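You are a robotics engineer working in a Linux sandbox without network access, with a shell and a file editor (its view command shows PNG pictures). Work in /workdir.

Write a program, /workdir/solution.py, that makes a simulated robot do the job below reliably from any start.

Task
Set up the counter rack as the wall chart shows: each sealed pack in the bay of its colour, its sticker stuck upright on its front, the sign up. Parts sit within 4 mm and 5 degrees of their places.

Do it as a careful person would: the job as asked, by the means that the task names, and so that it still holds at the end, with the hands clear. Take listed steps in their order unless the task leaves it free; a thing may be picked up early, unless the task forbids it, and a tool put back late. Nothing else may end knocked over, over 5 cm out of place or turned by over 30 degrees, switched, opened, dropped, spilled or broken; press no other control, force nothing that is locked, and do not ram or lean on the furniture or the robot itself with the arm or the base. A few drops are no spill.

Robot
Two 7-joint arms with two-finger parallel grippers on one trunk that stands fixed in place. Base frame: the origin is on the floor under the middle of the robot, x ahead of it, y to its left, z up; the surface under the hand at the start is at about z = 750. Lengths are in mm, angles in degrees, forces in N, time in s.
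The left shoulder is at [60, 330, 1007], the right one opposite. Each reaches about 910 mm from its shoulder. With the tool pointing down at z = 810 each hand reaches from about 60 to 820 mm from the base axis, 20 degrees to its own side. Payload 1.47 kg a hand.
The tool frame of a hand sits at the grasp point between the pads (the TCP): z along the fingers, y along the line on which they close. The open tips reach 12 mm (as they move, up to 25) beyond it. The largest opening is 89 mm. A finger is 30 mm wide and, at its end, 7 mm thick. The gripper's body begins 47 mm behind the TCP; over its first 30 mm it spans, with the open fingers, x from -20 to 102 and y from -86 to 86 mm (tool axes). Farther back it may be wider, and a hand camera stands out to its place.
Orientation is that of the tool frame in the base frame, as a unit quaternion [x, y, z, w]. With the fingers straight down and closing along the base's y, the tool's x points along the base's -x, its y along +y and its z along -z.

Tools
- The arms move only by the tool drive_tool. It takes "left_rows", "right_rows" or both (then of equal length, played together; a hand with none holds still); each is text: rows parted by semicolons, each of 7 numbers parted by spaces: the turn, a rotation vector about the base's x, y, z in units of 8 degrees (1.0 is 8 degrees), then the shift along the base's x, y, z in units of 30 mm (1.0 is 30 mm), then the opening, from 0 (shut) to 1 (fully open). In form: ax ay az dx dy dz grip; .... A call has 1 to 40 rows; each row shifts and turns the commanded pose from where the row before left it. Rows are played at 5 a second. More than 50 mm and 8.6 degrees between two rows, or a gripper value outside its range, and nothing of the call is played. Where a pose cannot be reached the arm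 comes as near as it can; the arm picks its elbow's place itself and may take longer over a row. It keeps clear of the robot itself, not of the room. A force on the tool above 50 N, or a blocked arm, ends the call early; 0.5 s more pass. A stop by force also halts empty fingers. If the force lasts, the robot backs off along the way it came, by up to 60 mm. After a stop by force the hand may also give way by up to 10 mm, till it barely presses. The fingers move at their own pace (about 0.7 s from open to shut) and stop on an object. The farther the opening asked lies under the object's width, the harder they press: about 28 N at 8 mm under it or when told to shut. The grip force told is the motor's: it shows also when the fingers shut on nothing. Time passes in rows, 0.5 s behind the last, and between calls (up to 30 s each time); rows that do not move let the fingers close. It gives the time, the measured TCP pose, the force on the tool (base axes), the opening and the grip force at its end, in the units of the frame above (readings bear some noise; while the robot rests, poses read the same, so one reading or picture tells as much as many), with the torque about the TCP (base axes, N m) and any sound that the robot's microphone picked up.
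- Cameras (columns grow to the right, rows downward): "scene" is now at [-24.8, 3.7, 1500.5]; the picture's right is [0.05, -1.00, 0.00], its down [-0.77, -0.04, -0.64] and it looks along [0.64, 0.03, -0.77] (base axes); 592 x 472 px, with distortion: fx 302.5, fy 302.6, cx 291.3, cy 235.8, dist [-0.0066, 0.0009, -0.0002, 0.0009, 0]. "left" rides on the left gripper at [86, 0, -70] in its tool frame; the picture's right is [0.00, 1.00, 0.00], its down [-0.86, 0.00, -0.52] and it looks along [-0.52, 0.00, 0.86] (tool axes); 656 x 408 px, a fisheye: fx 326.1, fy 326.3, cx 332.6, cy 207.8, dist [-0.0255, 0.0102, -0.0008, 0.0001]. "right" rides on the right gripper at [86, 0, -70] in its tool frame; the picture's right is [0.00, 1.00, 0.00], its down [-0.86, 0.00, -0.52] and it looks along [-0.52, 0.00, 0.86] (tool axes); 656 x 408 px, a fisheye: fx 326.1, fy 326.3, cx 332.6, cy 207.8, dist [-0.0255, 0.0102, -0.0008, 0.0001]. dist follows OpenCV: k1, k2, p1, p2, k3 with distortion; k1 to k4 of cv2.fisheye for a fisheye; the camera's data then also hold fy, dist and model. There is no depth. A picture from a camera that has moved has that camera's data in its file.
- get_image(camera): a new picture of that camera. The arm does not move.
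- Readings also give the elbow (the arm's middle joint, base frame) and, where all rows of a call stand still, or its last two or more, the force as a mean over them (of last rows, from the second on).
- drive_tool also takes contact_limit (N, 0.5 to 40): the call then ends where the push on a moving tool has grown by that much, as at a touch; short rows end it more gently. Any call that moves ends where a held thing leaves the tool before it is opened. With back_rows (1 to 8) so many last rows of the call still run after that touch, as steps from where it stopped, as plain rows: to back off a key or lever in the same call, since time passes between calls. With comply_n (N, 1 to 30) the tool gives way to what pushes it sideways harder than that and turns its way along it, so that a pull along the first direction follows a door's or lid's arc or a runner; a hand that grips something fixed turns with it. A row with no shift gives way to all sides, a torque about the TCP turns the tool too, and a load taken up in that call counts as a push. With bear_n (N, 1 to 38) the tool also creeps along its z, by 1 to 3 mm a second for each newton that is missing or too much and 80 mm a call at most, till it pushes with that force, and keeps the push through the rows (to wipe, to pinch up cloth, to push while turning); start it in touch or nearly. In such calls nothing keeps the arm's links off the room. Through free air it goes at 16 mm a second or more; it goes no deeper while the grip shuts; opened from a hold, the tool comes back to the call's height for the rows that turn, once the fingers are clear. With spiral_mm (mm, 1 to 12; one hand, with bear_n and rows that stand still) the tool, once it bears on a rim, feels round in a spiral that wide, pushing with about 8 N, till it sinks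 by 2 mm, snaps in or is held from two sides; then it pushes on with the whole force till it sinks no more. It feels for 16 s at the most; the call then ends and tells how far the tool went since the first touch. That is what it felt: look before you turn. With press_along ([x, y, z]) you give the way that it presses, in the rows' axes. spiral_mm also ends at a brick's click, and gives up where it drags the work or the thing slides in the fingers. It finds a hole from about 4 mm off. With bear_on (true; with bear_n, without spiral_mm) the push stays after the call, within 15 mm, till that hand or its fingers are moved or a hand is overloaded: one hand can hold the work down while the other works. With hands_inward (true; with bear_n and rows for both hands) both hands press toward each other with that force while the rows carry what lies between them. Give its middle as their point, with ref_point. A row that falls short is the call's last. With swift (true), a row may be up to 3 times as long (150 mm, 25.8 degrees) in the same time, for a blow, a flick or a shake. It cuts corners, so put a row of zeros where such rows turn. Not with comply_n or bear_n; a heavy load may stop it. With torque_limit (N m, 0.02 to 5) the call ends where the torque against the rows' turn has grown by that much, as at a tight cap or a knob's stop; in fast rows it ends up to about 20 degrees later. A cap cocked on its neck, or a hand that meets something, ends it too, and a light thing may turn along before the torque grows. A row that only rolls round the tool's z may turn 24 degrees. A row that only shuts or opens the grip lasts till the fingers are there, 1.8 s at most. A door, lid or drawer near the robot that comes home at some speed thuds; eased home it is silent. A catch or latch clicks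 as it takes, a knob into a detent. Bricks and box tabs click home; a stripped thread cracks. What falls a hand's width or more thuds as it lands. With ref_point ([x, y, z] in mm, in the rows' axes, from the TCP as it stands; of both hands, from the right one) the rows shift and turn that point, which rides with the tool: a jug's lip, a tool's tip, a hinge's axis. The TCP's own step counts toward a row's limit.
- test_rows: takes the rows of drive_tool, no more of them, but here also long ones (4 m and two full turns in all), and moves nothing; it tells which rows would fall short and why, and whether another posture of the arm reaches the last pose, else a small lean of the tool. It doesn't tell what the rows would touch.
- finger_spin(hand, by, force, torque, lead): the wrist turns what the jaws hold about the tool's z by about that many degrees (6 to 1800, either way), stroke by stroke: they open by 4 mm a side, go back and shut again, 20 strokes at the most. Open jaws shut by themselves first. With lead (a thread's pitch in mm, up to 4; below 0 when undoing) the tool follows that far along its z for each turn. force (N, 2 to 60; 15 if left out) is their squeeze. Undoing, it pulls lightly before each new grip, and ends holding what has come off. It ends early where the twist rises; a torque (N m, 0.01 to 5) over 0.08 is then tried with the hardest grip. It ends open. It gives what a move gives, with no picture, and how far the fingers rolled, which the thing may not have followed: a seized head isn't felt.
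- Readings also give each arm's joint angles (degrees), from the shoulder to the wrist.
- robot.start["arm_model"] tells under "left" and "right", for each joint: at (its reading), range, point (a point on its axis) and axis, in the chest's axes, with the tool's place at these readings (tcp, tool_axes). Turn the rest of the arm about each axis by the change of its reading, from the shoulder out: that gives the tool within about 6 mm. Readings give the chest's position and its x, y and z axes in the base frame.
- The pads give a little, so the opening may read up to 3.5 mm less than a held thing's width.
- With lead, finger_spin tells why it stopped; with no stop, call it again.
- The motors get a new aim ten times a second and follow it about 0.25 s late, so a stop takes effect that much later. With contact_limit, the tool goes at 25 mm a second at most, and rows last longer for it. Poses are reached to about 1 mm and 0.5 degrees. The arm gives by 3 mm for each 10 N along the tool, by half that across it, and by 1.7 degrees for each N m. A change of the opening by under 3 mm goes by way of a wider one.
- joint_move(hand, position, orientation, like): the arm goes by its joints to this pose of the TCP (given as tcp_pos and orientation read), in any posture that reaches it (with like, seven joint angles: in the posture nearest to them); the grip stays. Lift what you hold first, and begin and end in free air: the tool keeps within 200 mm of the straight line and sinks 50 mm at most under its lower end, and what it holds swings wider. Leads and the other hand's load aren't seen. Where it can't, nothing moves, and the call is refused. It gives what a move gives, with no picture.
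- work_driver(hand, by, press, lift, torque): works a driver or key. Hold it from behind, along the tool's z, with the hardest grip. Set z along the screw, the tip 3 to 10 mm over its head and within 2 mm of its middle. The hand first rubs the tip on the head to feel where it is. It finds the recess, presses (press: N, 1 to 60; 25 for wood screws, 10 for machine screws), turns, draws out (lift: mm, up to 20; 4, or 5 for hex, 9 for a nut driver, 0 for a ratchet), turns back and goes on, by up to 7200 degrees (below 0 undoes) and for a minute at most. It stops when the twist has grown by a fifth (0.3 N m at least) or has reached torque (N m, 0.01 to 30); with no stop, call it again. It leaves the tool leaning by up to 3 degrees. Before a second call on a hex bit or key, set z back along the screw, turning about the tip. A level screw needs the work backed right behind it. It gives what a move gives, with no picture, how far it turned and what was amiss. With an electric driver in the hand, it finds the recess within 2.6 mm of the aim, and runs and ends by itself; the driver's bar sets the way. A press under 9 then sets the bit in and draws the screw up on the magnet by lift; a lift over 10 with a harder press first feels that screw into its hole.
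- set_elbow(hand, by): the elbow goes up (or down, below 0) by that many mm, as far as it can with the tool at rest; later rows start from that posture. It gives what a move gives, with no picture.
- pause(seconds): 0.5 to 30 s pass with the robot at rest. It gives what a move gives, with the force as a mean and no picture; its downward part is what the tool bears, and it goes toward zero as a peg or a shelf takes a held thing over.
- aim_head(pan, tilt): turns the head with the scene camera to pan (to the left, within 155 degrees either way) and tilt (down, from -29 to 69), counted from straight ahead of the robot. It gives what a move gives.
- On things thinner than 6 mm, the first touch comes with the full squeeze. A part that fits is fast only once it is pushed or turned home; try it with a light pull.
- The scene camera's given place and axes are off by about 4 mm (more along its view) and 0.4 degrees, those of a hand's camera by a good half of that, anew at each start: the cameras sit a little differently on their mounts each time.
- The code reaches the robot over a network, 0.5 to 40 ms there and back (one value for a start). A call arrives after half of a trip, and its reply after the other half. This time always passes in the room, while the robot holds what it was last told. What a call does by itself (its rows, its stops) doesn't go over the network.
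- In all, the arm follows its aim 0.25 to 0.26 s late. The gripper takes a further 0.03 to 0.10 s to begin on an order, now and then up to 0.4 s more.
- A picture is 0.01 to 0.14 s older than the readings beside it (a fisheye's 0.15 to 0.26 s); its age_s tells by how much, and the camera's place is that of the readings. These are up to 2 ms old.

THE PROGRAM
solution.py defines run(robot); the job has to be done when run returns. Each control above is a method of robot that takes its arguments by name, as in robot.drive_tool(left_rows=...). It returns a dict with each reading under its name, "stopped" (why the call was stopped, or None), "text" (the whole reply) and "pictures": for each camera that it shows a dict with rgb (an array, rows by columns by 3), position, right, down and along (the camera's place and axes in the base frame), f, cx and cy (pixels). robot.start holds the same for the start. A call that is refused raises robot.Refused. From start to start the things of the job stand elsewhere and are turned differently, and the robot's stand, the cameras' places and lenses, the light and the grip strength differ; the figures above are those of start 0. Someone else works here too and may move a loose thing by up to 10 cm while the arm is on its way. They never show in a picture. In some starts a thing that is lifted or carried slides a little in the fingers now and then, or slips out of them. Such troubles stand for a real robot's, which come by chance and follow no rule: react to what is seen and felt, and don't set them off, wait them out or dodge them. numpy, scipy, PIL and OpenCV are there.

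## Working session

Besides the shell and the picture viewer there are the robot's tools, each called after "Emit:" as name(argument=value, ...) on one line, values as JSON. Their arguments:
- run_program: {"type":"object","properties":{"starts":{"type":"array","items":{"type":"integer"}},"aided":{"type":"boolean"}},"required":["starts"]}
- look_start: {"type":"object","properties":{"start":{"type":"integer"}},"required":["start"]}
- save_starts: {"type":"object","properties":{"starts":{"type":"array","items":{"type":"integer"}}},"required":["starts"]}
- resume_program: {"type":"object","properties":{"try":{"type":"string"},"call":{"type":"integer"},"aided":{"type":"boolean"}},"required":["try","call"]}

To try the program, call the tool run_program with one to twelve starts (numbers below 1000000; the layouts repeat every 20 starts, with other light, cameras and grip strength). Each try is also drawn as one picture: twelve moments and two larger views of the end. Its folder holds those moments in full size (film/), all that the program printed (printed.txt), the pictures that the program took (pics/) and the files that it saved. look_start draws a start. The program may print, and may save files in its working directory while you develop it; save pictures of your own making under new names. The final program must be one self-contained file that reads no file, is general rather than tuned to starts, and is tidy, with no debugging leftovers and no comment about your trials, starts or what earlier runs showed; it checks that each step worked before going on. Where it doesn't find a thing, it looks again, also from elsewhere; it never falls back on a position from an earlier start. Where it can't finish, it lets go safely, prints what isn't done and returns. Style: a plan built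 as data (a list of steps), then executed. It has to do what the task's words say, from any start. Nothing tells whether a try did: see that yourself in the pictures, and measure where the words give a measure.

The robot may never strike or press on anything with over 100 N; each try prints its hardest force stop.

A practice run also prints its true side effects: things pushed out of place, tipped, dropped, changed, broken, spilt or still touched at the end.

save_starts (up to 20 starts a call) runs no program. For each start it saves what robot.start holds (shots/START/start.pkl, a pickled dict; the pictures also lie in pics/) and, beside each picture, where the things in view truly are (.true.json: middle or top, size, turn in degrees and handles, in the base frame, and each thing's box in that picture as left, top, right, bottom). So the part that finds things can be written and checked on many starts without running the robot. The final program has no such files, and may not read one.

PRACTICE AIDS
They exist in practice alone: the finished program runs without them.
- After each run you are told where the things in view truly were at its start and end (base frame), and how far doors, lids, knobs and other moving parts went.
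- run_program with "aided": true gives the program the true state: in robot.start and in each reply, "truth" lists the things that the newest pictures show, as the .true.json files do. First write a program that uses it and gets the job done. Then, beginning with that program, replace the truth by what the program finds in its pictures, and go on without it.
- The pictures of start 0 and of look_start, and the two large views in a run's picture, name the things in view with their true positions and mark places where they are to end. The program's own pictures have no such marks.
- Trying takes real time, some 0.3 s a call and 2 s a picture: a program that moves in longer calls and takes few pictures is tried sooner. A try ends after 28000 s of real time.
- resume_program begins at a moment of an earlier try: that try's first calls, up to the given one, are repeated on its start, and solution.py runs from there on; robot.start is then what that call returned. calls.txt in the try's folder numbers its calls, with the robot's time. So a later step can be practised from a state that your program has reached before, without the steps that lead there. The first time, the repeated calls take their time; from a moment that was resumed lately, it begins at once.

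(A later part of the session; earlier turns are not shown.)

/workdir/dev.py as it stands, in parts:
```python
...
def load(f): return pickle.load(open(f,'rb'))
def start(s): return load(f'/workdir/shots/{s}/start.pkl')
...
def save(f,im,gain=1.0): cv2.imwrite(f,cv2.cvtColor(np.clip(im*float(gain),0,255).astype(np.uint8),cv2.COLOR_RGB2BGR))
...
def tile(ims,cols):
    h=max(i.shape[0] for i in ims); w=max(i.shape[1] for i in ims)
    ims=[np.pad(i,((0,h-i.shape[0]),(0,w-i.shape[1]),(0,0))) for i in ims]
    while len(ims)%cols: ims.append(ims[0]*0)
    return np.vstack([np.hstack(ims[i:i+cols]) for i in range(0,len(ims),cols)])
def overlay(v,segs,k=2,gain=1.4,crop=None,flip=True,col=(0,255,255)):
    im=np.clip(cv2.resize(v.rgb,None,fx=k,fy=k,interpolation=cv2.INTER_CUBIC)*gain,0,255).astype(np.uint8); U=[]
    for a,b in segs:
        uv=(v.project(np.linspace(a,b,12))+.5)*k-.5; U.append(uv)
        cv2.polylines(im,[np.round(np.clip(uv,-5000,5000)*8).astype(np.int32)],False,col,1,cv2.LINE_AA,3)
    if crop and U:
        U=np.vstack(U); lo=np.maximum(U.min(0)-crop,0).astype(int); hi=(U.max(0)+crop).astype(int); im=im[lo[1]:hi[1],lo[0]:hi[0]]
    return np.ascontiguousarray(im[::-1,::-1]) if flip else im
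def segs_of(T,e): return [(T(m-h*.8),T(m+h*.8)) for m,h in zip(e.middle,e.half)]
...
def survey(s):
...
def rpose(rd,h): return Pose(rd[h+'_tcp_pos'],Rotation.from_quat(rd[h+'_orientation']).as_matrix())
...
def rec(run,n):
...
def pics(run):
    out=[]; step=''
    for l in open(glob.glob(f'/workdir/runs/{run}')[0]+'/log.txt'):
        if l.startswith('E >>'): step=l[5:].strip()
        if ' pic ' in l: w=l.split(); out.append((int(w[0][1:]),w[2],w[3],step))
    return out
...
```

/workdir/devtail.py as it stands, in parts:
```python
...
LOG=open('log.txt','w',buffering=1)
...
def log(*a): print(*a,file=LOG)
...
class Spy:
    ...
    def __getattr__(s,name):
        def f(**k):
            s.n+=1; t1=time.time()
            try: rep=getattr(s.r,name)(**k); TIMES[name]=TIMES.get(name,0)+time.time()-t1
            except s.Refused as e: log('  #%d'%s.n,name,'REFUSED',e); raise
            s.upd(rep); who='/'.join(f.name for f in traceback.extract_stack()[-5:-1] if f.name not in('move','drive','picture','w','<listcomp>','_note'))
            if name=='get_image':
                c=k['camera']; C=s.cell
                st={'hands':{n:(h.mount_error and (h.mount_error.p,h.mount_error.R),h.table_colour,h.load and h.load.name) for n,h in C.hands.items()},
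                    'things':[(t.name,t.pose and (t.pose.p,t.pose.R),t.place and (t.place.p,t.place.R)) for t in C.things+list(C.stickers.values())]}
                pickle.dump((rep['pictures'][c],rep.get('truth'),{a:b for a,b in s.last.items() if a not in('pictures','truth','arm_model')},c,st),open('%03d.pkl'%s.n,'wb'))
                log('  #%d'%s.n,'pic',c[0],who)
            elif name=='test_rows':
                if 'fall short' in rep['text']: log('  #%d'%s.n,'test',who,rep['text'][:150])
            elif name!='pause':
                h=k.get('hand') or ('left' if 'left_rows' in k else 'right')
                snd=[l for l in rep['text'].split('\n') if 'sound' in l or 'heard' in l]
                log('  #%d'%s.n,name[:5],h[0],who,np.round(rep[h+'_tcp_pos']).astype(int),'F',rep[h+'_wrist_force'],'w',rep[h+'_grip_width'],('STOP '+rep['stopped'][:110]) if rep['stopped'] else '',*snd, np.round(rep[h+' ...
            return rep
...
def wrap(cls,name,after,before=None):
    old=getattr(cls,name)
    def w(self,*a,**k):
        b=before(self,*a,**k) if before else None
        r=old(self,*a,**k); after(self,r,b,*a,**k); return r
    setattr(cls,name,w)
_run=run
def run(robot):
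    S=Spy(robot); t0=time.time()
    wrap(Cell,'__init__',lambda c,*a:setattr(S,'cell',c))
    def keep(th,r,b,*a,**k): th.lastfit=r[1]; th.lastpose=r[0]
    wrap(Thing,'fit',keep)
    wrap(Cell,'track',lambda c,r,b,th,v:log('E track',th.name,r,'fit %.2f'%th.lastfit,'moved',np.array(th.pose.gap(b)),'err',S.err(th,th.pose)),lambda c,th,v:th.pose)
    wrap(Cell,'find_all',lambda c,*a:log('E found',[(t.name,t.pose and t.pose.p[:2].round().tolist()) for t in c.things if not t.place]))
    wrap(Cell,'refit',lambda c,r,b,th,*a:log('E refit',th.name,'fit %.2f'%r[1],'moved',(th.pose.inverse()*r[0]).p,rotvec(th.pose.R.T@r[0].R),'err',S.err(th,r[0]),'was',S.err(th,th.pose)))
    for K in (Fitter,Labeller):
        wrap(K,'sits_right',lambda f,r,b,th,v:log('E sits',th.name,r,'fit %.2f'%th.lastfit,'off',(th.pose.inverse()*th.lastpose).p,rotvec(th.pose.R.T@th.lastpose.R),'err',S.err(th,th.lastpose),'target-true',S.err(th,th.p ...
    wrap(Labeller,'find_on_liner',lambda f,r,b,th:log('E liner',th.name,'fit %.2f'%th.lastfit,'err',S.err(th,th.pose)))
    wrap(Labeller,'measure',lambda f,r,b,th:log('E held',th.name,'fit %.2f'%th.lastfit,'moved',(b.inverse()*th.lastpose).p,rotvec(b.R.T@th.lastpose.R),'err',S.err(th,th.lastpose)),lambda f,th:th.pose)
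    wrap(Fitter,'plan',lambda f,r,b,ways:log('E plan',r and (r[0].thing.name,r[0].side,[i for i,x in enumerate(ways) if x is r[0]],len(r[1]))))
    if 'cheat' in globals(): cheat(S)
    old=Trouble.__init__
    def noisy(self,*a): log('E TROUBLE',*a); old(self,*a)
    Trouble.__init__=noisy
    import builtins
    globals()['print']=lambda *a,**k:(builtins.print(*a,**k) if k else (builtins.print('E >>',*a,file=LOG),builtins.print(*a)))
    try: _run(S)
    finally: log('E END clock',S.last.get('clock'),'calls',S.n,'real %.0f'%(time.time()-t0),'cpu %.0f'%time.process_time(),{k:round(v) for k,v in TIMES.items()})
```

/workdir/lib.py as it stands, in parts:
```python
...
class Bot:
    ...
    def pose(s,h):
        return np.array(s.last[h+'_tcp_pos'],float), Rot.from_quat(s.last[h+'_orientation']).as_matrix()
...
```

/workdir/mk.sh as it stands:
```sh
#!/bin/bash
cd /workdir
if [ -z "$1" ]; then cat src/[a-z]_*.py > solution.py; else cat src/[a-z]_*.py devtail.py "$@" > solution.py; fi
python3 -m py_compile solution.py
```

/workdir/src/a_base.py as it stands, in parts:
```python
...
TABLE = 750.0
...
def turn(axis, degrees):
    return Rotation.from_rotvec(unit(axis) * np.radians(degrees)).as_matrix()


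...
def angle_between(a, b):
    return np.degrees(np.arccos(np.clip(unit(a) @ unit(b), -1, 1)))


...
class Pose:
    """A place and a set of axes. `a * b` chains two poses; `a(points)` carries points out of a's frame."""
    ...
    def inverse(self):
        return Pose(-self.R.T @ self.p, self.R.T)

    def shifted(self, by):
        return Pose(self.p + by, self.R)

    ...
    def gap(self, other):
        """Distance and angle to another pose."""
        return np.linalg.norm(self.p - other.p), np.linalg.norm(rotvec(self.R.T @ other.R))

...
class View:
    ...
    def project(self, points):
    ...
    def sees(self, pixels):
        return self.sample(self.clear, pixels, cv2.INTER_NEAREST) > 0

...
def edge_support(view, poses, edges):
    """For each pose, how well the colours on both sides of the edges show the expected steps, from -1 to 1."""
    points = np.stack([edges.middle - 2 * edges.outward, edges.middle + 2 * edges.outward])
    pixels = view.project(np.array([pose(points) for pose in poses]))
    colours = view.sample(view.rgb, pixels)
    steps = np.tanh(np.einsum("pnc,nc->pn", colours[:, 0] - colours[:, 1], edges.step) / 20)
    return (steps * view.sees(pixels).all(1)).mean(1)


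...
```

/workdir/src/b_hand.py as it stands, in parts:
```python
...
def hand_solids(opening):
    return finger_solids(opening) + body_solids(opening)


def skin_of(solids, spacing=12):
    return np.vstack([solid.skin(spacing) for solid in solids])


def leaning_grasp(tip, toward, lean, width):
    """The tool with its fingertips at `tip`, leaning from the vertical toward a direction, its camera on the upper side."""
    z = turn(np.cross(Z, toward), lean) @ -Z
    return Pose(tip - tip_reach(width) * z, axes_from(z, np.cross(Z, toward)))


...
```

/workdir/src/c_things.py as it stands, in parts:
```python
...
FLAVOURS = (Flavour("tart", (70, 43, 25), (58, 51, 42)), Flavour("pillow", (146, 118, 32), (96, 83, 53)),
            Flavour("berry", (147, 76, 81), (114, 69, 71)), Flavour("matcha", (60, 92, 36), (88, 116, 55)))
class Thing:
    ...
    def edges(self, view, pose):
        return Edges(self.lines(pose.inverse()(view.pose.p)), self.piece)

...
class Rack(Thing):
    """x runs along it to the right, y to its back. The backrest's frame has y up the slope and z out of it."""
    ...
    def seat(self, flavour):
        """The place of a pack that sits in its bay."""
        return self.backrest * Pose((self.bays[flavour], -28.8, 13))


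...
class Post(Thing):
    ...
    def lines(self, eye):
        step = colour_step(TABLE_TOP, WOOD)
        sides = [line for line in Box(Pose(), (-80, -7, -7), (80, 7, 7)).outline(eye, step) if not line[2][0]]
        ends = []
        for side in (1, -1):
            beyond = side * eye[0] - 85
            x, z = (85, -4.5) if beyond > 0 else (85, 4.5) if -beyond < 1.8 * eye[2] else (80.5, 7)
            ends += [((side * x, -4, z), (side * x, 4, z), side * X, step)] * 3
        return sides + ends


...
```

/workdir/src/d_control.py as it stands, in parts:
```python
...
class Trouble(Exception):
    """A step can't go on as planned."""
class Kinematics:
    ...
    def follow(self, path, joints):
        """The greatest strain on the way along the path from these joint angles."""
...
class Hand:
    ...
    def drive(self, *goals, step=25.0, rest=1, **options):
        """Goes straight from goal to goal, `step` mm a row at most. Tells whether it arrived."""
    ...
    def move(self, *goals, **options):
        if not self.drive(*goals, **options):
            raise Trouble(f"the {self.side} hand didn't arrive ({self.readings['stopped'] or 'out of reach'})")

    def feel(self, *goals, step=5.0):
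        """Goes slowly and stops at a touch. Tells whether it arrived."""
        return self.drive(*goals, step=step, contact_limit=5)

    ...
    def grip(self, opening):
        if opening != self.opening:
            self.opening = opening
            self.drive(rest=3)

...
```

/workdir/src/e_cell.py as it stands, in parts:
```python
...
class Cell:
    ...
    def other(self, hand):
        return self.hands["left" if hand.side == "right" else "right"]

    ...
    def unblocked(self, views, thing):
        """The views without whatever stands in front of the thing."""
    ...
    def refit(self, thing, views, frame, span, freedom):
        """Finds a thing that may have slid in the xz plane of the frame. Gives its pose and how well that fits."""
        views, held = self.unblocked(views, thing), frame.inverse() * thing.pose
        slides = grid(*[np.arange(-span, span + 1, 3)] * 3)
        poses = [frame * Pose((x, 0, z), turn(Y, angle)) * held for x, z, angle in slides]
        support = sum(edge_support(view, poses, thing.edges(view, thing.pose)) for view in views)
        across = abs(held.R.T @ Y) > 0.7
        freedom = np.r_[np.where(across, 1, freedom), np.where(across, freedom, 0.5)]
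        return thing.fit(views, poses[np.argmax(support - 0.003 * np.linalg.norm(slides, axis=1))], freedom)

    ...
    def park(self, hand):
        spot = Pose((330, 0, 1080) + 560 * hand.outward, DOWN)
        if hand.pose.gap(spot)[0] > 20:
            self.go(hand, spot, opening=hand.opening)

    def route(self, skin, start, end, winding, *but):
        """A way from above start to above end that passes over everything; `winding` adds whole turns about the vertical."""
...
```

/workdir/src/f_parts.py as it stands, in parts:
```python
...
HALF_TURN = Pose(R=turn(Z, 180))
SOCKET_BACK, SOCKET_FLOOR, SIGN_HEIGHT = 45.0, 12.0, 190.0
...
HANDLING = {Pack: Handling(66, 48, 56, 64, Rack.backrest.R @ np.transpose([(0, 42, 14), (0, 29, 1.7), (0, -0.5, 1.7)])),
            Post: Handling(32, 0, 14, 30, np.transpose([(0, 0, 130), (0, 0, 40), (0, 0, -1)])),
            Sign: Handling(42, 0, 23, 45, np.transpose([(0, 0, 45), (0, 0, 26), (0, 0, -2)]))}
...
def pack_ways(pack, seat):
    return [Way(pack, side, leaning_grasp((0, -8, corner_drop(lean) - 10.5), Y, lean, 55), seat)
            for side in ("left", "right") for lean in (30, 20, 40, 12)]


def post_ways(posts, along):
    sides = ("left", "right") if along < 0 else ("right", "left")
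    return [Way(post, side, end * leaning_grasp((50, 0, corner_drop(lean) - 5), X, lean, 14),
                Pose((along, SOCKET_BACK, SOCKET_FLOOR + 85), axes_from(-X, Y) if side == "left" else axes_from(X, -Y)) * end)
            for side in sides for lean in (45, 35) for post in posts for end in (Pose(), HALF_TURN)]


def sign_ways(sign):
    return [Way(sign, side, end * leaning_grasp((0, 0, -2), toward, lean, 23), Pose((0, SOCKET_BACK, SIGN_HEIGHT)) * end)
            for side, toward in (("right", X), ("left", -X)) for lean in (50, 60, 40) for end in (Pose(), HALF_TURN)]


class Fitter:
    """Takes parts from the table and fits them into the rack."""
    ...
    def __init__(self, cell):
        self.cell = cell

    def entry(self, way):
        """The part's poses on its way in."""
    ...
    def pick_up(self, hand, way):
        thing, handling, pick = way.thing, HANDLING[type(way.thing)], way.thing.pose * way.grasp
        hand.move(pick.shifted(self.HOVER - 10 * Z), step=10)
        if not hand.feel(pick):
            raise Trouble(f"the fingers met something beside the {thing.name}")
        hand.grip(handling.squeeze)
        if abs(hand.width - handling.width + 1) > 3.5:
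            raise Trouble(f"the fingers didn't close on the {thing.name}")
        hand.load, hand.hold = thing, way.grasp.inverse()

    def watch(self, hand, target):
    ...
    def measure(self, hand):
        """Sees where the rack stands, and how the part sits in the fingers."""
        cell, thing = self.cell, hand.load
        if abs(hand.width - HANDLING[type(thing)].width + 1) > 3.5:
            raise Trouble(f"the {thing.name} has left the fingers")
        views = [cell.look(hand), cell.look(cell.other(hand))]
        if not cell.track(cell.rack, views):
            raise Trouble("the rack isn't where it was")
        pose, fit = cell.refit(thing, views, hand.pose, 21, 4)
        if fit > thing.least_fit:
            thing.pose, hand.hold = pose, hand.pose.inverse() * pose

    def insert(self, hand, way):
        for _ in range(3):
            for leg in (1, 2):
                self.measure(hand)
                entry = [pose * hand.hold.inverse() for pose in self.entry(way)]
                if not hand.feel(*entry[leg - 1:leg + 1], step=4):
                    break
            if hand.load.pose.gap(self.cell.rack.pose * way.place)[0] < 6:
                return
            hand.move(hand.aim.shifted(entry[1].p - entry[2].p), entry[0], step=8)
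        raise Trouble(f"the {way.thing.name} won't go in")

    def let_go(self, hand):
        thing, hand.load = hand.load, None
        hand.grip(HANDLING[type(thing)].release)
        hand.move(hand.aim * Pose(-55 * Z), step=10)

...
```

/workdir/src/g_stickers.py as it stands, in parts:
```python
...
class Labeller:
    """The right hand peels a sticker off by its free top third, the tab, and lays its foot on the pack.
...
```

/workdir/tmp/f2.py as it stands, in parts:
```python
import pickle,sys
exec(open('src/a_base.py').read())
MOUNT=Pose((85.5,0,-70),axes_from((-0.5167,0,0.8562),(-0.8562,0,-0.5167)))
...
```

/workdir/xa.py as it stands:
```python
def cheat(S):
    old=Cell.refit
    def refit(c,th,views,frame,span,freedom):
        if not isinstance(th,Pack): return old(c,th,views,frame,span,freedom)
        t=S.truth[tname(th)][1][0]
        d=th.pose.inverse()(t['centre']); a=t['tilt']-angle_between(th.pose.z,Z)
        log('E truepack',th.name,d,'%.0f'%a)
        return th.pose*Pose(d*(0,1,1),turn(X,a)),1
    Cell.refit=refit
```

View /workdir/tmp/a.png

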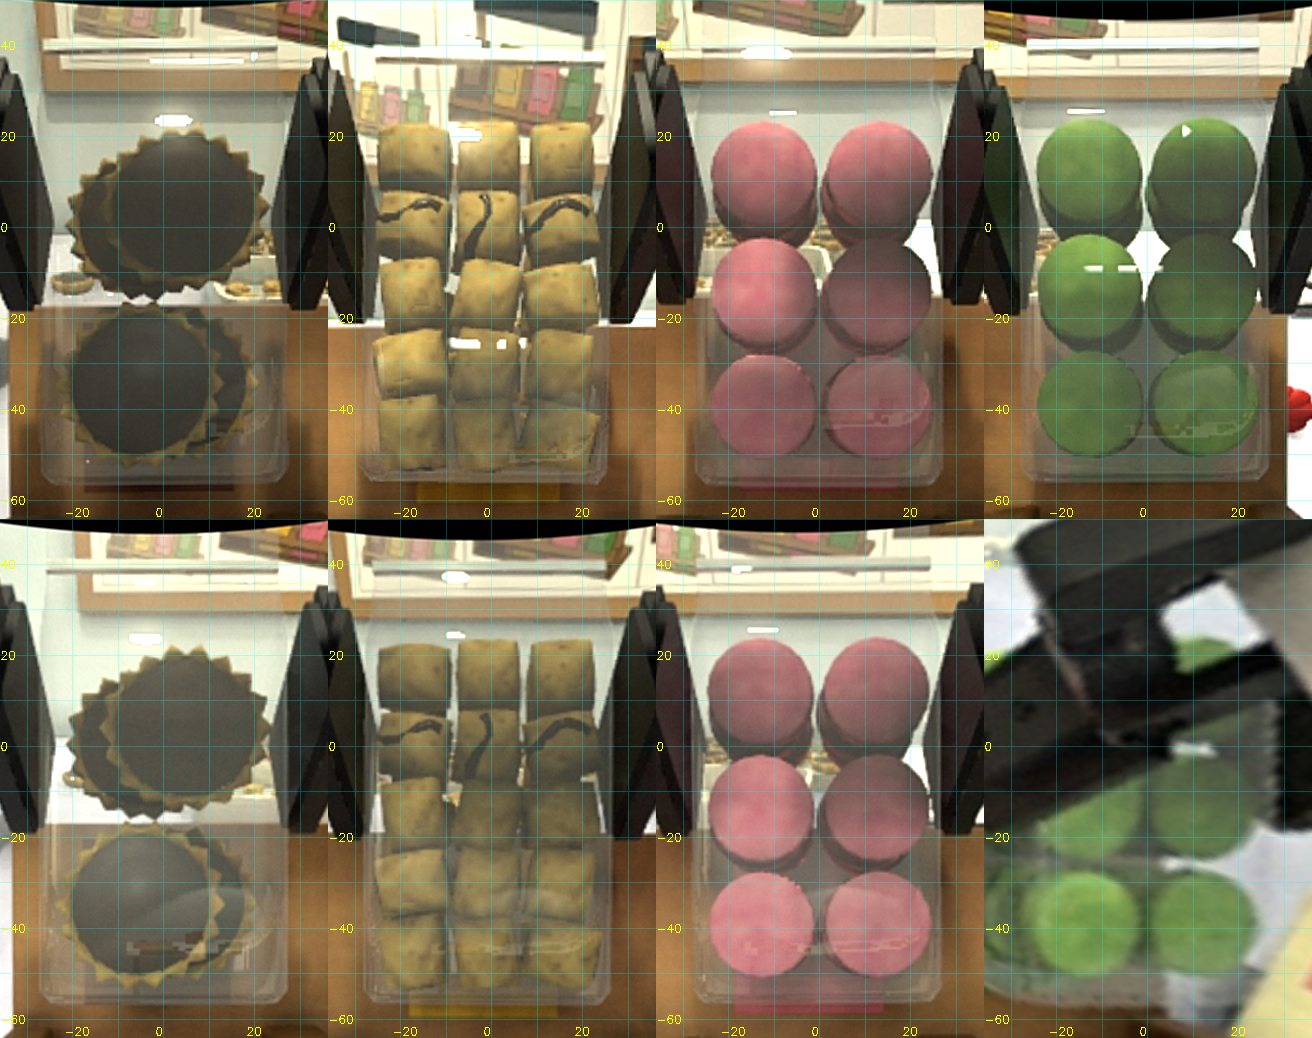

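```bash
cd /workdir && ./py - <<'E'
p='src/c_things.py'; s=open(p).read()
a=s.index("        ends = []\n"); b=s.index("        return sides + ends")
s=s[:a]+'''        facing, ends = Z if abs(eye[2]) > abs(eye[1]) else Y, []
        for side in (1, -1):
            corners = [side * x * X + depth * facing for x, half in ((85, 4.5), (80.5, 7)) for depth in (half, -half)]
            corner = max(corners, key=lambda point: side * (point - eye)[0] / abs((point - eye) @ facing))
            ends += [(corner - 4 * np.cross(X, facing), corner + 4 * np.cross(X, facing), side * X, step)] * 4
'''+s[b:]
open(p,'w').write(s)
p='src/a_base.py'; s=open(p).read()
s=s.replace('''    return (steps * view.sees(pixels).all(1)).mean(1)''','''    seen = view.sees(pixels).all(1)
    return (steps * seen).sum(1) / (seen.sum(1) + 1)''')
open(p,'w').write(s)
p='src/f_parts.py'; s=open(p).read()
s=s.replace('''leaning_grasp((0, 0, -2), toward, lean, 23), Pose((0, SOCKET_BACK, SIGN_HEIGHT)) * end)
            for side, toward in (("right", X), ("left", -X)) for lean in (50, 60, 40) for end in (Pose(), HALF_TURN)]''','''leaning_grasp((0, 0, 26 - depth), toward, lean, 23), Pose((0, SOCKET_BACK, SIGN_HEIGHT)) * end)
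            for side, toward in (("right", X), ("left", -X)) for lean, depth in ((45, 28), (50, 22), (35, 30)) for end in (Pose(), HALF_TURN)]''')
s=s.replace('''        if not hand.feel(pick):
            raise Trouble(f"the fingers met something beside the {thing.name}")
        hand.grip(handling.squeeze)
        if abs(hand.width - handling.width + 1) > 3.5:
            raise Trouble(f"the fingers didn't close on the {thing.name}")
        hand.load, hand.hold = thing, way.grasp.inverse()
''','''        if hand.feel(pick):
            hand.grip(handling.squeeze)
        if not self.holds(hand, thing):
            hand.grip(handling.opening)
            hand.move(hand.aim.shifted(self.HOVER), step=10)
            raise Trouble(f"the fingers didn't get round the {thing.name}")
        hand.load, hand.hold, self.taken_from = thing, way.grasp.inverse(), thing.pose

    @staticmethod
    def holds(hand, thing):
        return abs(hand.width - HANDLING[type(thing)].width + 1) < 3.5

    def carry(self, hand, goal):
        """Takes the held part over everything to a pose."""
        skin = np.vstack([skin_of(hand_solids(hand.width), 25), hand.hold(skin_of(hand.load.shape))])
        goal = goal * hand.hold.inverse()
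        routes = [self.cell.route(skin, hand.aim, goal, winding, hand.load) for winding in (0, 1, -1)]
        hand.move(*min(routes, key=lambda route: hand.arm.follow(route[::4], hand.joints) + len(route) / 4), goal, step=16)

    def put_down(self, hand):
        """Lays the held part back where it was taken from."""
        self.cell.park(self.cell.other(hand))
        self.carry(hand, self.taken_from.shifted(15 * Z))
        hand.feel(self.taken_from * hand.hold.inverse())
        self.let_go(hand)
''')
s=s.replace("        if abs(hand.width - HANDLING[type(thing)].width + 1) > 3.5:\n","        if not self.holds(hand, thing):\n")
s=s.replace("        self.cell = cell\n\n    def entry","        self.cell, self.taken_from = cell, None\n\n    def entry")
open(p,'w').write(s)
p='src/e_cell.py'; s=open(p).read()
s=s.replace("support - 0.003 *","support - 0.002 *")
open(p,'w').write(s)
p='devtail.py'; s=open(p).read()
s=s.replace("globals()['print']=lambda *a,**k:(builtins.print(*a,**k) if k else (builtins.print('E >>',*a,file=LOG),builtins.print(*a)))","globals()['print']=lambda *a,**k:(builtins.print(*a,**k) if k else builtins.print('E >>',*a,file=LOG))\n    wrap(Job,'carry_out',lambda *a:0,lambda j,st:log('E >>',st.title))")
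s=s.replace("    try: _run(S)\n","    try: _run(S)\n    except Exception: log('E CRASH',traceback.format_exc()); builtins.print('CRASH')\n")
s=s.replace("rep['stopped'][:110]","rep['stopped'][:200].replace('the force on the tool changed by as much as was asked','TOUCH').split('; the commanded')[0]")
open(p,'w').write(s)
E
cat > src/z_run.py <<'E'


# ---------------------------------------------------------------- the job

Step = namedtuple("Step", "title action subject")
TRIES = 3


class Job:
    def __init__(self, robot):
        self.cell = Cell(robot)
        self.fitter, self.labeller = Fitter(self.cell), Labeller(self.cell)

    def plan(self):
        """The chart's steps in its order. The packs nearest to the robot come first, which frees those behind them."""
        cell, install = self.cell, self.fitter.install
        packs = sorted(cell.packs.values(), key=lambda pack: pack.pose.p[0] if pack.pose else np.inf)
        return [*[Step(f"seat the {pack.name}", install, pack_ways(pack, cell.rack.seat(pack.flavour))) for pack in packs],
                *[Step(f"stick on the {sticker.name}", self.labeller.stick, sticker) for sticker in cell.stickers.values()],
                Step("stand the left post", install, post_ways(cell.posts, -120)),
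                Step("stand the right post", install, post_ways(cell.posts, 120)),
                Step("put up the sign", install, sign_ways(cell.sign))]

    def free_hands(self):
        for hand in self.cell.hands.values():
            hand.aim = hand.pose
            if type(hand.load) in HANDLING and self.fitter.holds(hand, hand.load):
                self.fitter.put_down(hand)
            hand.load = None
            if hand.pose.p[2] < TABLE + 200:
                hand.drive(hand.aim * Pose(-40 * Z), step=8)
        for hand in self.cell.hands.values():
            self.cell.park(hand)

    def carry_out(self, step):
        for attempt in range(TRIES):
            try:
                if attempt:
                    self.free_hands()
                    self.cell.survey()
                step.action(step.subject)
                return True
            except Trouble as trouble:
                print(f"{step.title}: {trouble}")
        return False


def run(robot):
    job = Job(robot)
    job.cell.survey()
    for step in job.plan():
        if not job.carry_out(step):
            print(f"Not done: {step.title}")
            break
    job.free_hands()
E
cat > tmp/q1.py <<'E'
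exec(open('dev.py').read())
class Fake:
    def __init__(s,st): s.start=st
def cell_of(v):
    c=Cell(Fake(start(0))); c.rack.bays=dict(zip(FLAVOURS,Rack.bay_middles))
    for th,(n,po,pl) in zip(c.things+list(c.stickers.values()),v.st['things']): th.pose=po and Pose(*po); th.place=pl and Pose(*pl)
    return c
if __name__=='__main__':
  for run in sys.argv[1:]:
    P=[p for p in pics(run) if 'post' in p[3] and 'measure' in p[2]]
    for a,b in zip(P[::4],P[1::4]):
        vs=[rec(run,a[0]),rec(run,b[0])]; c=cell_of(vs[0]); tool=rpose(vs[0].rd,vs[0].side)
        th=min(c.posts,key=lambda p:p.pose.gap(tool)[0]); t=min(vs[0].T['sign post'],key=lambda t:np.linalg.norm(t['centre']-th.pose.p))
        p0=th.pose; o=[]
        for sl in ((0,0,0),(8,-5,6),(-10,10,-10)):
            th.pose=tool*Pose((sl[0],0,sl[1]),turn(Y,sl[2]))*tool.inverse()*p0
            q,f=c.refit(th,vs,tool,21,4); o.append('%.2f %s %.1f'%(f,((q.p-t['centre'])@q.R).round(1),angle_between(q.x*np.sign(q.x[2]),Z)))
        print(run,t['tilt'],*o,sep=' | ')
E
./py tmp/q1.py 025_start3 025_start14 025_start5 025_start8; ./mk.sh xa.py
```

```text
025_start3 | 177 | 0.77 [-2.1 -0.9 -1.3] 2.4 | 0.73 [-12.3  -0.9  -1.3] 2.4 | 0.86 [ 2.  -0.9 -1.3] 2.4
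025_start3 | 180 | 0.74 [-2.8  0.1  0.1] 0.4 | 0.74 [-2.8  0.1  0.1] 0.4 | 0.74 [-2.8  0.1  0.1] 0.3
025_start14 | 180 | 0.71 [-14.4   0.1  -0.2] 0.2 | 0.77 [-3.2  0.1 -0.2] 0.2 | 0.77 [-3.2  0.1 -0.2] 0.2
025_start14 | 180 | 0.69 [ 0.4  0.7 -0.4] 0.3 | 0.64 [-2.9  0.7 -0.9] 0.8 | 0.69 [ 0.6  0.7 -0.6] 0.5
025_start5 | 180 | 0.74 [ 0.6  0.4 -0.8] 0.2 | 0.74 [ 0.6  0.4 -0.8] 0.2 | 0.74 [ 0.6  0.4 -0.8] 0.2
025_start5 | 180 | 0.57 [-3.6 -0.5  2. ] 0.8 | 0.59 [-3.6 -0.5  2. ] 0.7 | 0.59 [-3.6 -0.5  2. ] 0.7
025_start8 | 0 | 0.79 [ 2.3  0.7 -0.9] 0.4 | 0.79 [ 2.3  0.7 -0.9] 0.4 | 0.79 [ 2.3  0.7 -0.9] 0.3
025_start8 | 0 | 0.79 [0.2 0.4 0.9] 0.4 | 0.79 [0.2 0.4 0.9] 0.4 | 0.79 [0.2 0.4 0.9] 0.4
```

```bash
cd /workdir && ./py - <<'E'
exec(open('tmp/q1.py').read().split("if __name__")[0])
ims=[]
for run in ('025_start14','025_start5'):
    P=[p for p in pics(run) if 'post' in p[3] and 'measure' in p[2]]
    for a in (P[0],P[1],P[3]):
        v=rec(run,a[0]); c=cell_of(v); tool=rpose(v.rd,'left')
        th=min(c.posts,key=lambda p:p.pose.gap(tool)[0]); t=min(v.T['sign post'],key=lambda t:np.linalg.norm(t['centre']-th.pose.p))
        q=Pose(t['centre'],th.pose.R); w=c.unblocked([v],th)[0]; w.rgb=w.rgb*(0.6+0.4*w.clear[...,None]).astype(np.float32)
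        e=th.edges(v,q); im=overlay(w,segs_of(q,e)[-8:]+segs_of(q,e)[:-8:3],k=3,gain=1.5,flip=False)
        for end in (85,-85):
            u=(v.project(q((end,0,0)))*3).astype(int); u=np.clip(u,100,(656*3-100,408*3-100)); ims.append(np.ascontiguousarray(im[u[1]-100:u[1]+100,u[0]-100:u[0]+100][::-1,::-1]))
save('tmp/a.png',tile(ims,6))
E
```

```text
(no output)
```

View /workdir/tmp/a.png

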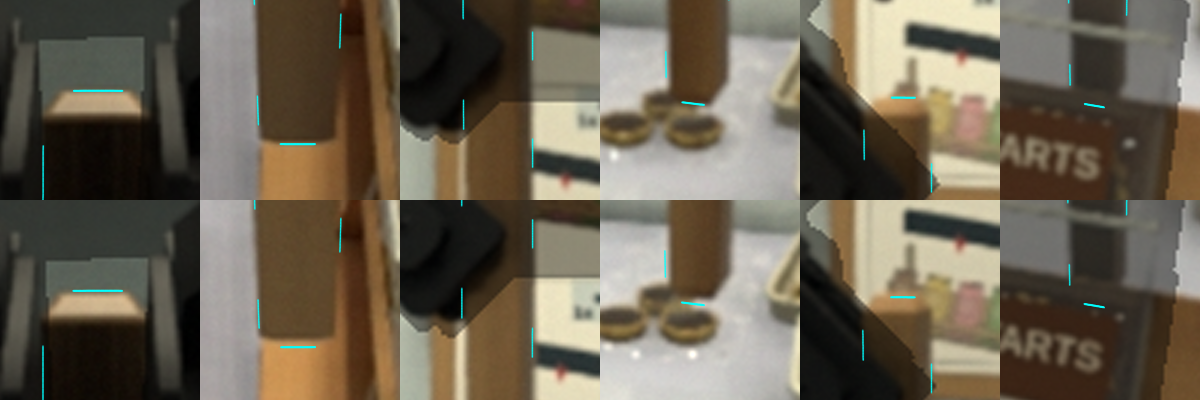

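```bash
cd /workdir && sed -i 's/(0, 0, 40), (0, 0, -1)\]/(0, 0, 45), (0, 0, -10)]/; s/way.place)\[0\] < 6:/way.place)[0] < 14:/' src/f_parts.py && ./mk.sh xa.py
```

```text
(no output)
```

Emit:
run_program(starts=[0,1,2,4,10,12,18,11], aided=true)

```text
start 0: the program ran to its end; ended at 700 s after 370 calls; force stops 0; side effects: none; picture: runs/026_start0/film.png
truly, at the start (base frame, mm): counter rack middle [601.0, 83.0, 796.0], turned -91.0 degrees; sealed tart pack middle [560.0, 411.0, 763.0], turned -176.0 degrees; tart sticker middle [621.0, -212.0, 805.0], turned -85.0 degrees; sealed pillow biscuit pack middle [483.0, 229.0, 763.0], turned -173.0 degrees; pillow biscuit sticker middle [629.0, -312.0, 805.0], turned -85.0 degrees; sealed berry biscuit pack middle [459.0, 392.0, 763.0], turned 175.0 degrees; berry biscuit sticker middle [617.0, -162.0, 805.0], turned -85.0 degrees; sealed matcha biscuit pack middle [644.0, 352.0, 763.0], turned 177.0 degrees; matcha biscuit sticker middle [625.0, -262.0, 805.0], turned -85.0 degrees; sign post middle [445.0, 56.0, 757.0], turned -131.0 degrees; sign post middle [497.0, 17.0, 757.0], turned -143.0 degrees; shop sign middle [507.0, -229.0, 776.0], turned -94.0 degrees
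truly, at the end (base frame, mm): counter rack middle [601.0, 83.0, 796.0], turned -91.0 degrees; sealed tart pack middle [600.0, 202.0, 824.0], turned -91.0 degrees; tart sticker middle [589.0, 203.0, 832.0], turned -91.0 degrees; sealed pillow biscuit pack middle [599.0, 124.0, 824.0], turned -91.0 degrees; pillow biscuit sticker middle [588.0, 123.0, 831.0], turned -91.0 degrees; sealed berry biscuit pack middle [597.0, 42.0, 824.0], turned -91.0 degrees; berry biscuit sticker middle [586.0, 44.0, 832.0], turned -91.0 degrees; sealed matcha biscuit pack middle [595.0, -36.0, 824.0], turned -91.0 degrees; matcha biscuit sticker middle [584.0, -37.0, 831.0], turned -91.0 degrees; sign post middle [649.0, 202.0, 847.0], turned -91.0 degrees; sign post middle [644.0, -38.0, 847.0], turned 89.0 degrees; shop sign middle [646.0, 82.0, 940.0], turned 89.0 degrees

start 1: the program ran to its end; ended at 323 s after 152 calls; force stops 0; side effects: none; picture: runs/026_start1/film.png
truly, at the start (base frame, mm): counter rack middle [515.0, 51.0, 796.0], turned -87.0 degrees; sealed tart pack middle [461.0, 412.0, 763.0], turned -175.0 degrees; tart sticker middle [477.0, -229.0, 805.0], turned -82.0 degrees; sealed pillow biscuit pack middle [357.0, 243.0, 763.0], turned -175.0 degrees; pillow biscuit sticker middle [491.0, -328.0, 805.0], turned -82.0 degrees; sealed berry biscuit pack middle [364.0, 408.0, 763.0], turned 20.0 degrees; berry biscuit sticker middle [470.0, -179.0, 805.0], turned -82.0 degrees; sealed matcha biscuit pack middle [548.0, 329.0, 763.0], turned 177.0 degrees; matcha biscuit sticker middle [484.0, -278.0, 805.0], turned -82.0 degrees; sign post middle [369.0, 18.0, 757.0], turned -132.0 degrees; sign post middle [409.0,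 81.0, 757.0], turned -135.0 degrees; shop sign middle [374.0, -226.0, 776.0], turned -85.0 degrees; sticker stand middle [481.0, -253.0, 780.0], turned -82.0 degrees; mix label middle [635.0, -180.0, 750.0], turned -78.0 degrees; backing paper middle [635.0, -180.0, 750.0], turned -78.0 degrees; tart label middle [685.0, -165.0, 750.0], turned -98.0 degrees
truly, at the end (base frame, mm): counter rack middle [515.0, 51.0, 796.0], turned -87.0 degrees; sealed tart pack middle [461.0, 412.0, 763.0], turned -175.0 degrees; tart sticker middle [477.0, -229.0, 805.0], turned -82.0 degrees; sealed pillow biscuit pack middle [509.0, 90.0, 824.0], turned -87.0 degrees; pillow biscuit sticker middle [491.0, -328.0, 805.0], turned -82.0 degrees; sealed berry biscuit pack middle [366.0, 408.0, 763.0], turned 19.0 degrees; berry biscuit sticker middle [470.0, -179.0, 805.0], turned -82.0 degrees; sealed matcha biscuit pack middle [548.0, 329.0, 763.0], turned 177.0 degrees; matcha biscuit sticker middle [484.0, -278.0, 805.0], turned -82.0 degrees; sign post middle [369.0, 18.0, 757.0], turned -132.0 degrees; sign post middle [409.0, 81.0, 757.0], turned -135.0 degrees; shop sign middle [374.0, -226.0, 776.0], turned -85.0 degrees; blue marker pen middle [647.0, -688.0, 822.0], turned -57.0 degrees; mesh pen holder middle [620.0, -716.0, 796.0], turned -86.0 degrees

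start 2: the program ran to its end; ended at 309 s after 194 calls; force stops 0; side effects: none; picture: runs/026_start2/film.png
truly, at the start (base frame, mm): counter rack middle [576.0, 125.0, 796.0], turned -88.0 degrees; sealed tart pack middle [516.0, 441.0, 763.0], turned -179.0 degrees; tart sticker middle [563.0, -195.0, 805.0], turned -97.0 degrees; sealed pillow biscuit pack middle [454.0, 294.0, 763.0], turned -180.0 degrees; pillow biscuit sticker middle [551.0, -294.0, 805.0], turned -97.0 degrees; sealed berry biscuit pack middle [424.0, 449.0, 763.0], turned 171.0 degrees; berry biscuit sticker middle [569.0, -145.0, 805.0], turned -97.0 degrees; sealed matcha biscuit pack middle [598.0, 403.0, 763.0], turned 178.0 degrees; matcha biscuit sticker middle [557.0, -244.0, 805.0], turned -97.0 degrees; sign post middle [385.0, 109.0, 757.0], turned -142.0 degrees; sign post middle [476.0, 121.0, 757.0], turned -134.0 degrees; shop sign middle [423.0, -123.0, 776.0], turned -104.0 degrees; sticker stand middle [560.0, -220.0, 780.0], turned -97.0 degrees; mix label middle [685.0, -130.0, 750.0], turned -78.0 degrees; tart label middle [735.0, -115.0, 750.0], turned -98.0 degrees; tongs middle [700.0, 75.0, 765.0], turned -84.0 degrees
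truly, at the end (base frame, mm): counter rack middle [576.0, 125.0, 796.0], turned -88.0 degrees; sealed tart pack middle [507.0, 442.0, 763.0], turned -178.0 degrees; tart sticker middle [563.0, -195.0, 805.0], turned -97.0 degrees; sealed pillow biscuit pack middle [571.0, 163.0, 824.0], turned -88.0 degrees; pillow biscuit sticker middle [551.0, -294.0, 805.0], turned -97.0 degrees; sealed berry biscuit pack middle [574.0, 83.0, 824.0], turned -88.0 degrees; berry biscuit sticker middle [569.0, -145.0, 805.0], turned -97.0 degrees; sealed matcha biscuit pack middle [598.0, 403.0, 763.0], turned 178.0 degrees; matcha biscuit sticker middle [557.0, -244.0, 805.0], turned -97.0 degrees; sign post middle [385.0, 109.0, 757.0], turned -142.0 degrees; sign post middle [476.0, 121.0, 757.0], turned -134.0 degrees; shop sign middle [423.0, -123.0, 776.0], turned -104.0 degrees

start 4: the program ran to its end; ended at 251 s after 115 calls; force stops 0; side effects: none; picture: runs/026_start4/film.png
truly, at the start (base frame, mm): counter rack middle [676.0, 18.0, 796.0], turned -89.0 degrees; sealed tart pack middle [613.0, 355.0, 763.0], turned -180.0 degrees; tart sticker middle [699.0, -254.0, 805.0], turned -88.0 degrees; sealed pillow biscuit pack middle [538.0, 181.0, 763.0], turned -153.0 degrees; pillow biscuit sticker middle [703.0, -354.0, 805.0], turned -88.0 degrees; sealed berry biscuit pack middle [539.0, 370.0, 763.0], turned -180.0 degrees; berry biscuit sticker middle [698.0, -205.0, 805.0], turned -88.0 degrees; sealed matcha biscuit pack middle [693.0, 311.0, 763.0], turned -8.0 degrees; matcha biscuit sticker middle [701.0, -304.0, 805.0], turned -88.0 degrees; sign post middle [504.0, 12.0, 757.0], turned -120.0 degrees; sign post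 middle [566.0, 14.0, 757.0], turned -130.0 degrees; shop sign middle [627.0, -302.0, 776.0], turned -89.0 degrees
truly, at the end (base frame, mm): counter rack middle [676.0, 18.0, 796.0], turned -89.0 degrees; sealed tart pack middle [613.0, 355.0, 763.0], turned -180.0 degrees; tart sticker middle [699.0, -254.0, 805.0], turned -88.0 degrees; sealed pillow biscuit pack middle [671.0, 57.0, 824.0], turned -89.0 degrees; pillow biscuit sticker middle [703.0, -354.0, 805.0], turned -88.0 degrees; sealed berry biscuit pack middle [539.0, 370.0, 763.0], turned -180.0 degrees; berry biscuit sticker middle [698.0, -205.0, 805.0], turned -88.0 degrees; sealed matcha biscuit pack middle [693.0, 311.0, 763.0], turned -8.0 degrees; matcha biscuit sticker middle [701.0, -304.0, 805.0], turned -88.0 degrees; sign post middle [504.0, 12.0, 757.0], turned -120.0 degrees; sign post middle [566.0, 14.0, 757.0], turned -130.0 degrees; shop sign middle [627.0, -302.0, 776.0], turned -89.0 degrees

start 10: the program ran to its end; ended at 400 s after 185 calls; force stops 0; side effects: none; picture: runs/026_start10/film.png
truly, at the start (base frame, mm): counter rack middle [632.0, 70.0, 796.0], turned -88.0 degrees; sealed tart pack middle [570.0, 402.0, 763.0], turned 179.0 degrees; tart sticker middle [649.0, -211.0, 805.0], turned -88.0 degrees; sealed pillow biscuit pack middle [489.0, 257.0, 763.0], turned -127.0 degrees; pillow biscuit sticker middle [653.0, -311.0, 805.0], turned -88.0 degrees; sealed berry biscuit pack middle [487.0, 420.0, 763.0], turned 180.0 degrees; berry biscuit sticker middle [647.0, -161.0, 805.0], turned -88.0 degrees; sealed matcha biscuit pack middle [645.0, 333.0, 763.0], turned -178.0 degrees; matcha biscuit sticker middle [651.0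, -261.0, 805.0], turned -88.0 degrees; sign post middle [454.0, 29.0, 757.0], turned -145.0 degrees; sign post middle [518.0, 8.0, 757.0], turned -129.0 degrees; shop sign middle [512.0, -239.0, 776.0], turned -69.0 degrees; weighing bowl middle [770.0, 370.0, 784.0], turned -90.0 degrees
truly, at the end (base frame, mm): counter rack middle [632.0, 70.0, 796.0], turned -88.0 degrees; sealed tart pack middle [570.0, 402.0, 763.0], turned 179.0 degrees; tart sticker middle [649.0, -211.0, 805.0], turned -88.0 degrees; sealed pillow biscuit pack middle [627.0, 107.0, 824.0], turned -88.0 degrees; pillow biscuit sticker middle [653.0, -311.0, 805.0], turned -88.0 degrees; sealed berry biscuit pack middle [629.0, 30.0, 824.0], turned -88.0 degrees; berry biscuit sticker middle [647.0, -161.0, 805.0], turned -88.0 degrees; sealed matcha biscuit pack middle [645.0, 333.0, 763.0], turned -178.0 degrees; matcha biscuit sticker middle [651.0, -261.0, 805.0], turned -88.0 degrees; sign post middle [454.0, 29.0, 757.0], turned -145.0 degrees; sign post middle [518.0, 8.0, 757.0], turned -129.0 degrees; shop sign middle [512.0, -239.0, 776.0], turned -69.0 degrees

start 12: the program ran to its end; ended at 543 s after 221 calls; force stops 0; side effects: none; picture: runs/026_start12/film.png
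truly, at the start (base frame, mm): counter rack middle [688.0, -26.0, 796.0], turned -90.0 degrees; sealed tart pack middle [596.0, 268.0, 763.0], turned -179.0 degrees; tart sticker middle [695.0, -314.0, 805.0], turned -83.0 degrees; sealed pillow biscuit pack middle [543.0, 131.0, 763.0], turned 112.0 degrees; pillow biscuit sticker middle [707.0, -413.0, 805.0], turned -83.0 degrees; sealed berry biscuit pack middle [516.0, 297.0, 763.0], turned 175.0 degrees; berry biscuit sticker middle [690.0, -264.0, 805.0], turned -83.0 degrees; sealed matcha biscuit pack middle [692.0, 232.0, 763.0], turned -176.0 degrees; matcha biscuit sticker middle [701.0, -364.0, 805.0], turned -83.0 degrees; sign post middle [520.0, -40.0, 757.0], turned -135.0 degrees; sign post middle [580.0, -44.0, 757.0], turned -121.0 degrees; shop sign middle [535.0, -274.0, 776.0], turned -109.0 degrees
truly, at the end (base frame, mm): counter rack middle [688.0, -26.0, 796.0], turned -90.0 degrees; sealed tart pack middle [684.0, 92.0, 824.0], turned -90.0 degrees; tart sticker middle [695.0, -314.0, 805.0], turned -83.0 degrees; sealed pillow biscuit pack middle [684.0, 17.0, 824.0], turned -90.0 degrees; pillow biscuit sticker middle [707.0, -413.0, 805.0], turned -83.0 degrees; sealed berry biscuit pack middle [683.0, -65.0, 824.0], turned 90.0 degrees; berry biscuit sticker middle [690.0, -264.0, 805.0], turned -83.0 degrees; sealed matcha biscuit pack middle [564.0, 305.0, 763.0], turned -176.0 degrees; matcha biscuit sticker middle [701.0, -364.0, 805.0], turned -83.0 degrees; sign post middle [520.0, -40.0, 757.0], turned -135.0 degrees; sign post middle [580.0, -44.0, 757.0], turned -121.0 degrees; shop sign middle [535.0, -274.0, 776.0], turned -109.0 degrees

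start 18: the program ran to its end; ended at 948 s after 441 calls; force stops 0; side effects: none; picture: runs/026_start18/film.png
truly, at the start (base frame, mm): counter rack middle [677.0, 69.0, 796.0], turned -90.0 degrees; sealed tart pack middle [609.0, 400.0, 763.0], turned -12.0 degrees; tart sticker middle [697.0, -196.0, 805.0], turned -97.0 degrees; sealed pillow biscuit pack middle [518.0, 258.0, 763.0], turned 173.0 degrees; pillow biscuit sticker middle [685.0, -296.0, 805.0], turned -97.0 degrees; sealed berry biscuit pack middle [505.0, 399.0, 763.0], turned 170.0 degrees; berry biscuit sticker middle [704.0, -147.0, 805.0], turned -97.0 degrees; sealed matcha biscuit pack middle [698.0, 353.0, 763.0], turned 178.0 degrees; matcha biscuit sticker middle [691.0, -246.0, 805.0], turned -97.0 degrees; sign post middle [496.0, 72.0, 757.0], turned -116.0 degrees; sign post middle [547.0, 60.0, 757.0], turned -125.0 degrees; shop sign middle [543.0, -177.0, 776.0], turned -73.0 degrees; sticker stand middle [694.0, -221.0, 780.0], turned -97.0 degrees
truly, at the end (base frame, mm): counter rack middle [678.0, 69.0, 796.0], turned -90.0 degrees; sealed tart pack middle [673.0, 190.0, 824.0], turned -90.0 degrees; tart sticker middle [663.0, 189.0, 832.0], turned -90.0 degrees; sealed pillow biscuit pack middle [674.0, 109.0, 824.0], turned -90.0 degrees; pillow biscuit sticker middle [662.0, 109.0, 831.0], turned -90.0 degrees; sealed berry biscuit pack middle [674.0, 29.0, 824.0], turned -90.0 degrees; berry biscuit sticker middle [663.0, 28.0, 832.0], turned -89.0 degrees; sealed matcha biscuit pack middle [675.0, -49.0, 824.0], turned -90.0 degrees; matcha biscuit sticker middle [664.0, -52.0, 832.0], turned -89.0 degrees; sign post middle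 [722.0, 190.0, 847.0], turned -89.0 degrees; sign post middle [723.0, -50.0, 847.0], turned -90.0 degrees; shop sign middle [723.0, 69.0, 940.0], turned 90.0 degrees; batch card middle [270.0, 878.0, 871.0], turned -4.0 degrees

start 11: the program ran to its end; ended at 219 s after 104 calls; force stops 0; side effects: none; picture: runs/026_start11/film.png
truly, at the start (base frame, mm): counter rack middle [510.0, 74.0, 796.0], turned -97.0 degrees; sealed tart pack middle [472.0, 373.0, 763.0], turned -177.0 degrees; tart sticker middle [485.0, -228.0, 805.0], turned -84.0 degrees; sealed pillow biscuit pack middle [369.0, 237.0, 763.0], turned -173.0 degrees; pillow biscuit sticker middle [496.0, -327.0, 805.0], turned -84.0 degrees; sealed berry biscuit pack middle [379.0, 417.0, 763.0], turned 178.0 degrees; berry biscuit sticker middle [479.0, -178.0, 805.0], turned -84.0 degrees; sealed matcha biscuit pack middle [548.0, 353.0, 763.0], turned 178.0 degrees; matcha biscuit sticker middle [491.0, -278.0, 805.0], turned -84.0 degrees; sign post middle [341.0, 71.0, 757.0], turned -142.0 degrees; sign post middle [395.0, 67.0, 757.0], turned -138.0 degrees; shop sign middle [358.0, -174.0, 776.0], turned -81.0 degrees; sticker stand middle [488.0, -253.0, 780.0], turned -84.0 degrees; weighing bowl middle [670.0, 370.0, 784.0], turned -90.0 degrees; tongs middle [650.0, 26.0, 765.0], turned -84.0 degrees; mix label middle [635.0, -180.0, 750.0], turned -78.0 degrees
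truly, at the end (base frame, mm): counter rack middle [510.0, 74.0, 796.0], turned -97.0 degrees; sealed tart pack middle [472.0, 373.0, 763.0], turned -177.0 degrees; tart sticker middle [485.0, -228.0, 805.0], turned -84.0 degrees; sealed pillow biscuit pack middle [399.0, 237.0, 763.0], turned -174.0 degrees; pillow biscuit sticker middle [496.0, -327.0, 805.0], turned -84.0 degrees; sealed berry biscuit pack middle [379.0, 417.0, 763.0], turned 178.0 degrees; berry biscuit sticker middle [479.0, -178.0, 805.0], turned -84.0 degrees; sealed matcha biscuit pack middle [548.0, 353.0, 763.0], turned 178.0 degrees; matcha biscuit sticker middle [491.0, -278.0, 805.0], turned -84.0 degrees; sign post middle [341.0, 71.0, 757.0], turned -142.0 degrees; sign post middle [395.0, 67.0, 757.0], turned -138.0 degrees; shop sign middle [358.0, -174.0, 776.0], turned -81.0 degrees; blue marker pen middle [647.0, -688.0, 822.0], turned -57.0 degrees; mesh pen holder middle [620.0, -716.0, 796.0], turned -86.0 degrees
```

```bash
cd /workdir; for s in 1 2 4 10 12 11 18 0; do echo == $s; grep -E "^E (TROUBLE|CRASH|track .* False|plan None)|REFUSED| test |STOP" runs/026_start$s/log.txt | grep -v "insert/feel.*TOUCH" | cut -c1-170 | head -9; done
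```

```text
== 1
E track rack False fit 0.00 moved [0. 0.] err [ 0.5 -0.4  0. ] y0.4 t0/0
E TROUBLE the rack isn't where it was
  #64 drive l free_hands/put_down/feel [364 412 780] F [-0.6, 0.5, 0.6] w 55.8 STOP stopped in row 4 (left hand): TOUCH 
E track rack False fit 0.00 moved [0. 0.] err [1.3 0.3 0. ] y0.4 t0/0
E TROUBLE the rack isn't where it was
E track rack False fit 0.00 moved [0. 0.] err [ 0.3 -0.4  0. ] y0.5 t0/0
E TROUBLE the rack isn't where it was
== 2
E TROUBLE the tart pack won't go in
E TROUBLE the right hand didn't arrive (out of reach)
E TROUBLE the tart pack won't go in
== 4
E track rack False fit 0.04 moved [0. 0.] err [-0.3 -1.4  0. ] y-0.1 t0/0
E TROUBLE the rack isn't where it was
E plan None
E TROUBLE there is no way to grasp the berry pack
E plan None
E TROUBLE there is no way to grasp the berry pack
E plan None
E TROUBLE there is no way to grasp the berry pack
== 10
E track rack False fit 0.03 moved [0. 0.] err [ 1.1 -0.8  0. ] y0.2 t0/0
E TROUBLE the rack isn't where it was
  #39 drive l free_hands/put_down/feel [489 416 782] F [-0.3, 0.9, -0.3] w 56.0 STOP stopped in row 4 (left hand): TOUCH 
E track pillow pack False fit 0.00 moved [0. 0.] err [1.4 2.7 0. ] y-0.3 t0/0
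E TROUBLE the pillow pack isn't where it was
E track tart pack False fit 0.00 moved [0. 0.] err [3.7 2.5 0. ] y-1.0 t0/0
E TROUBLE the tart pack isn't where it was
E track tart pack False fit 0.32 moved [0. 0.] err [3.4 2.2 0. ] y-1.6 t0/0
E TROUBLE the tart pack isn't where it was
== 12
E track berry pack False fit 0.40 moved [0. 0.] err [ 2.8 -0.4  0. ] y-0.0 t0/0
E TROUBLE the berry pack isn't where it was
  #74 drive r install/pick_up/feel [538 130 800] F [0.0, 0.2, 0.6] w 65.9 STOP stopped in row 10 (right hand): TOUCH 
E TROUBLE the fingers didn't get round the pillow pack
E plan None
E plan None
E plan None
E plan None
E track matcha pack False fit 0.21 moved [0. 0.] err [ 4.6 -1.4  0. ] y-0.8 t0/0
== 11
E track rack False fit 0.11 moved [0. 0.] err [-0.9 -1.   0. ] y0.1 t0/0
E TROUBLE the rack isn't where it was
  #38 drive l free_hands/put_down/feel [370 235 779] F [-0.2, 0.9, 0.3] w 55.8 STOP stopped in row 4 (left hand): TOUCH 
E track rack False fit 0.04 moved [0. 0.] err [-2.5  0.3  0. ] y-0.2 t0/0
E TROUBLE the rack isn't where it was
  #100 drive l install/pick_up/feel [372 236 800] F [-0.5, 0.3, 2.7] w 66.2 STOP stopped in row 10 (left hand): TOUCH 
E TROUBLE the fingers didn't get round the pillow pack
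== 18
E plan None
E plan None
E plan None
E plan None
E plan None
E plan None
E plan None
E TROUBLE the matcha pack can't be approached
E plan None
== 0
E plan None
E plan None
```

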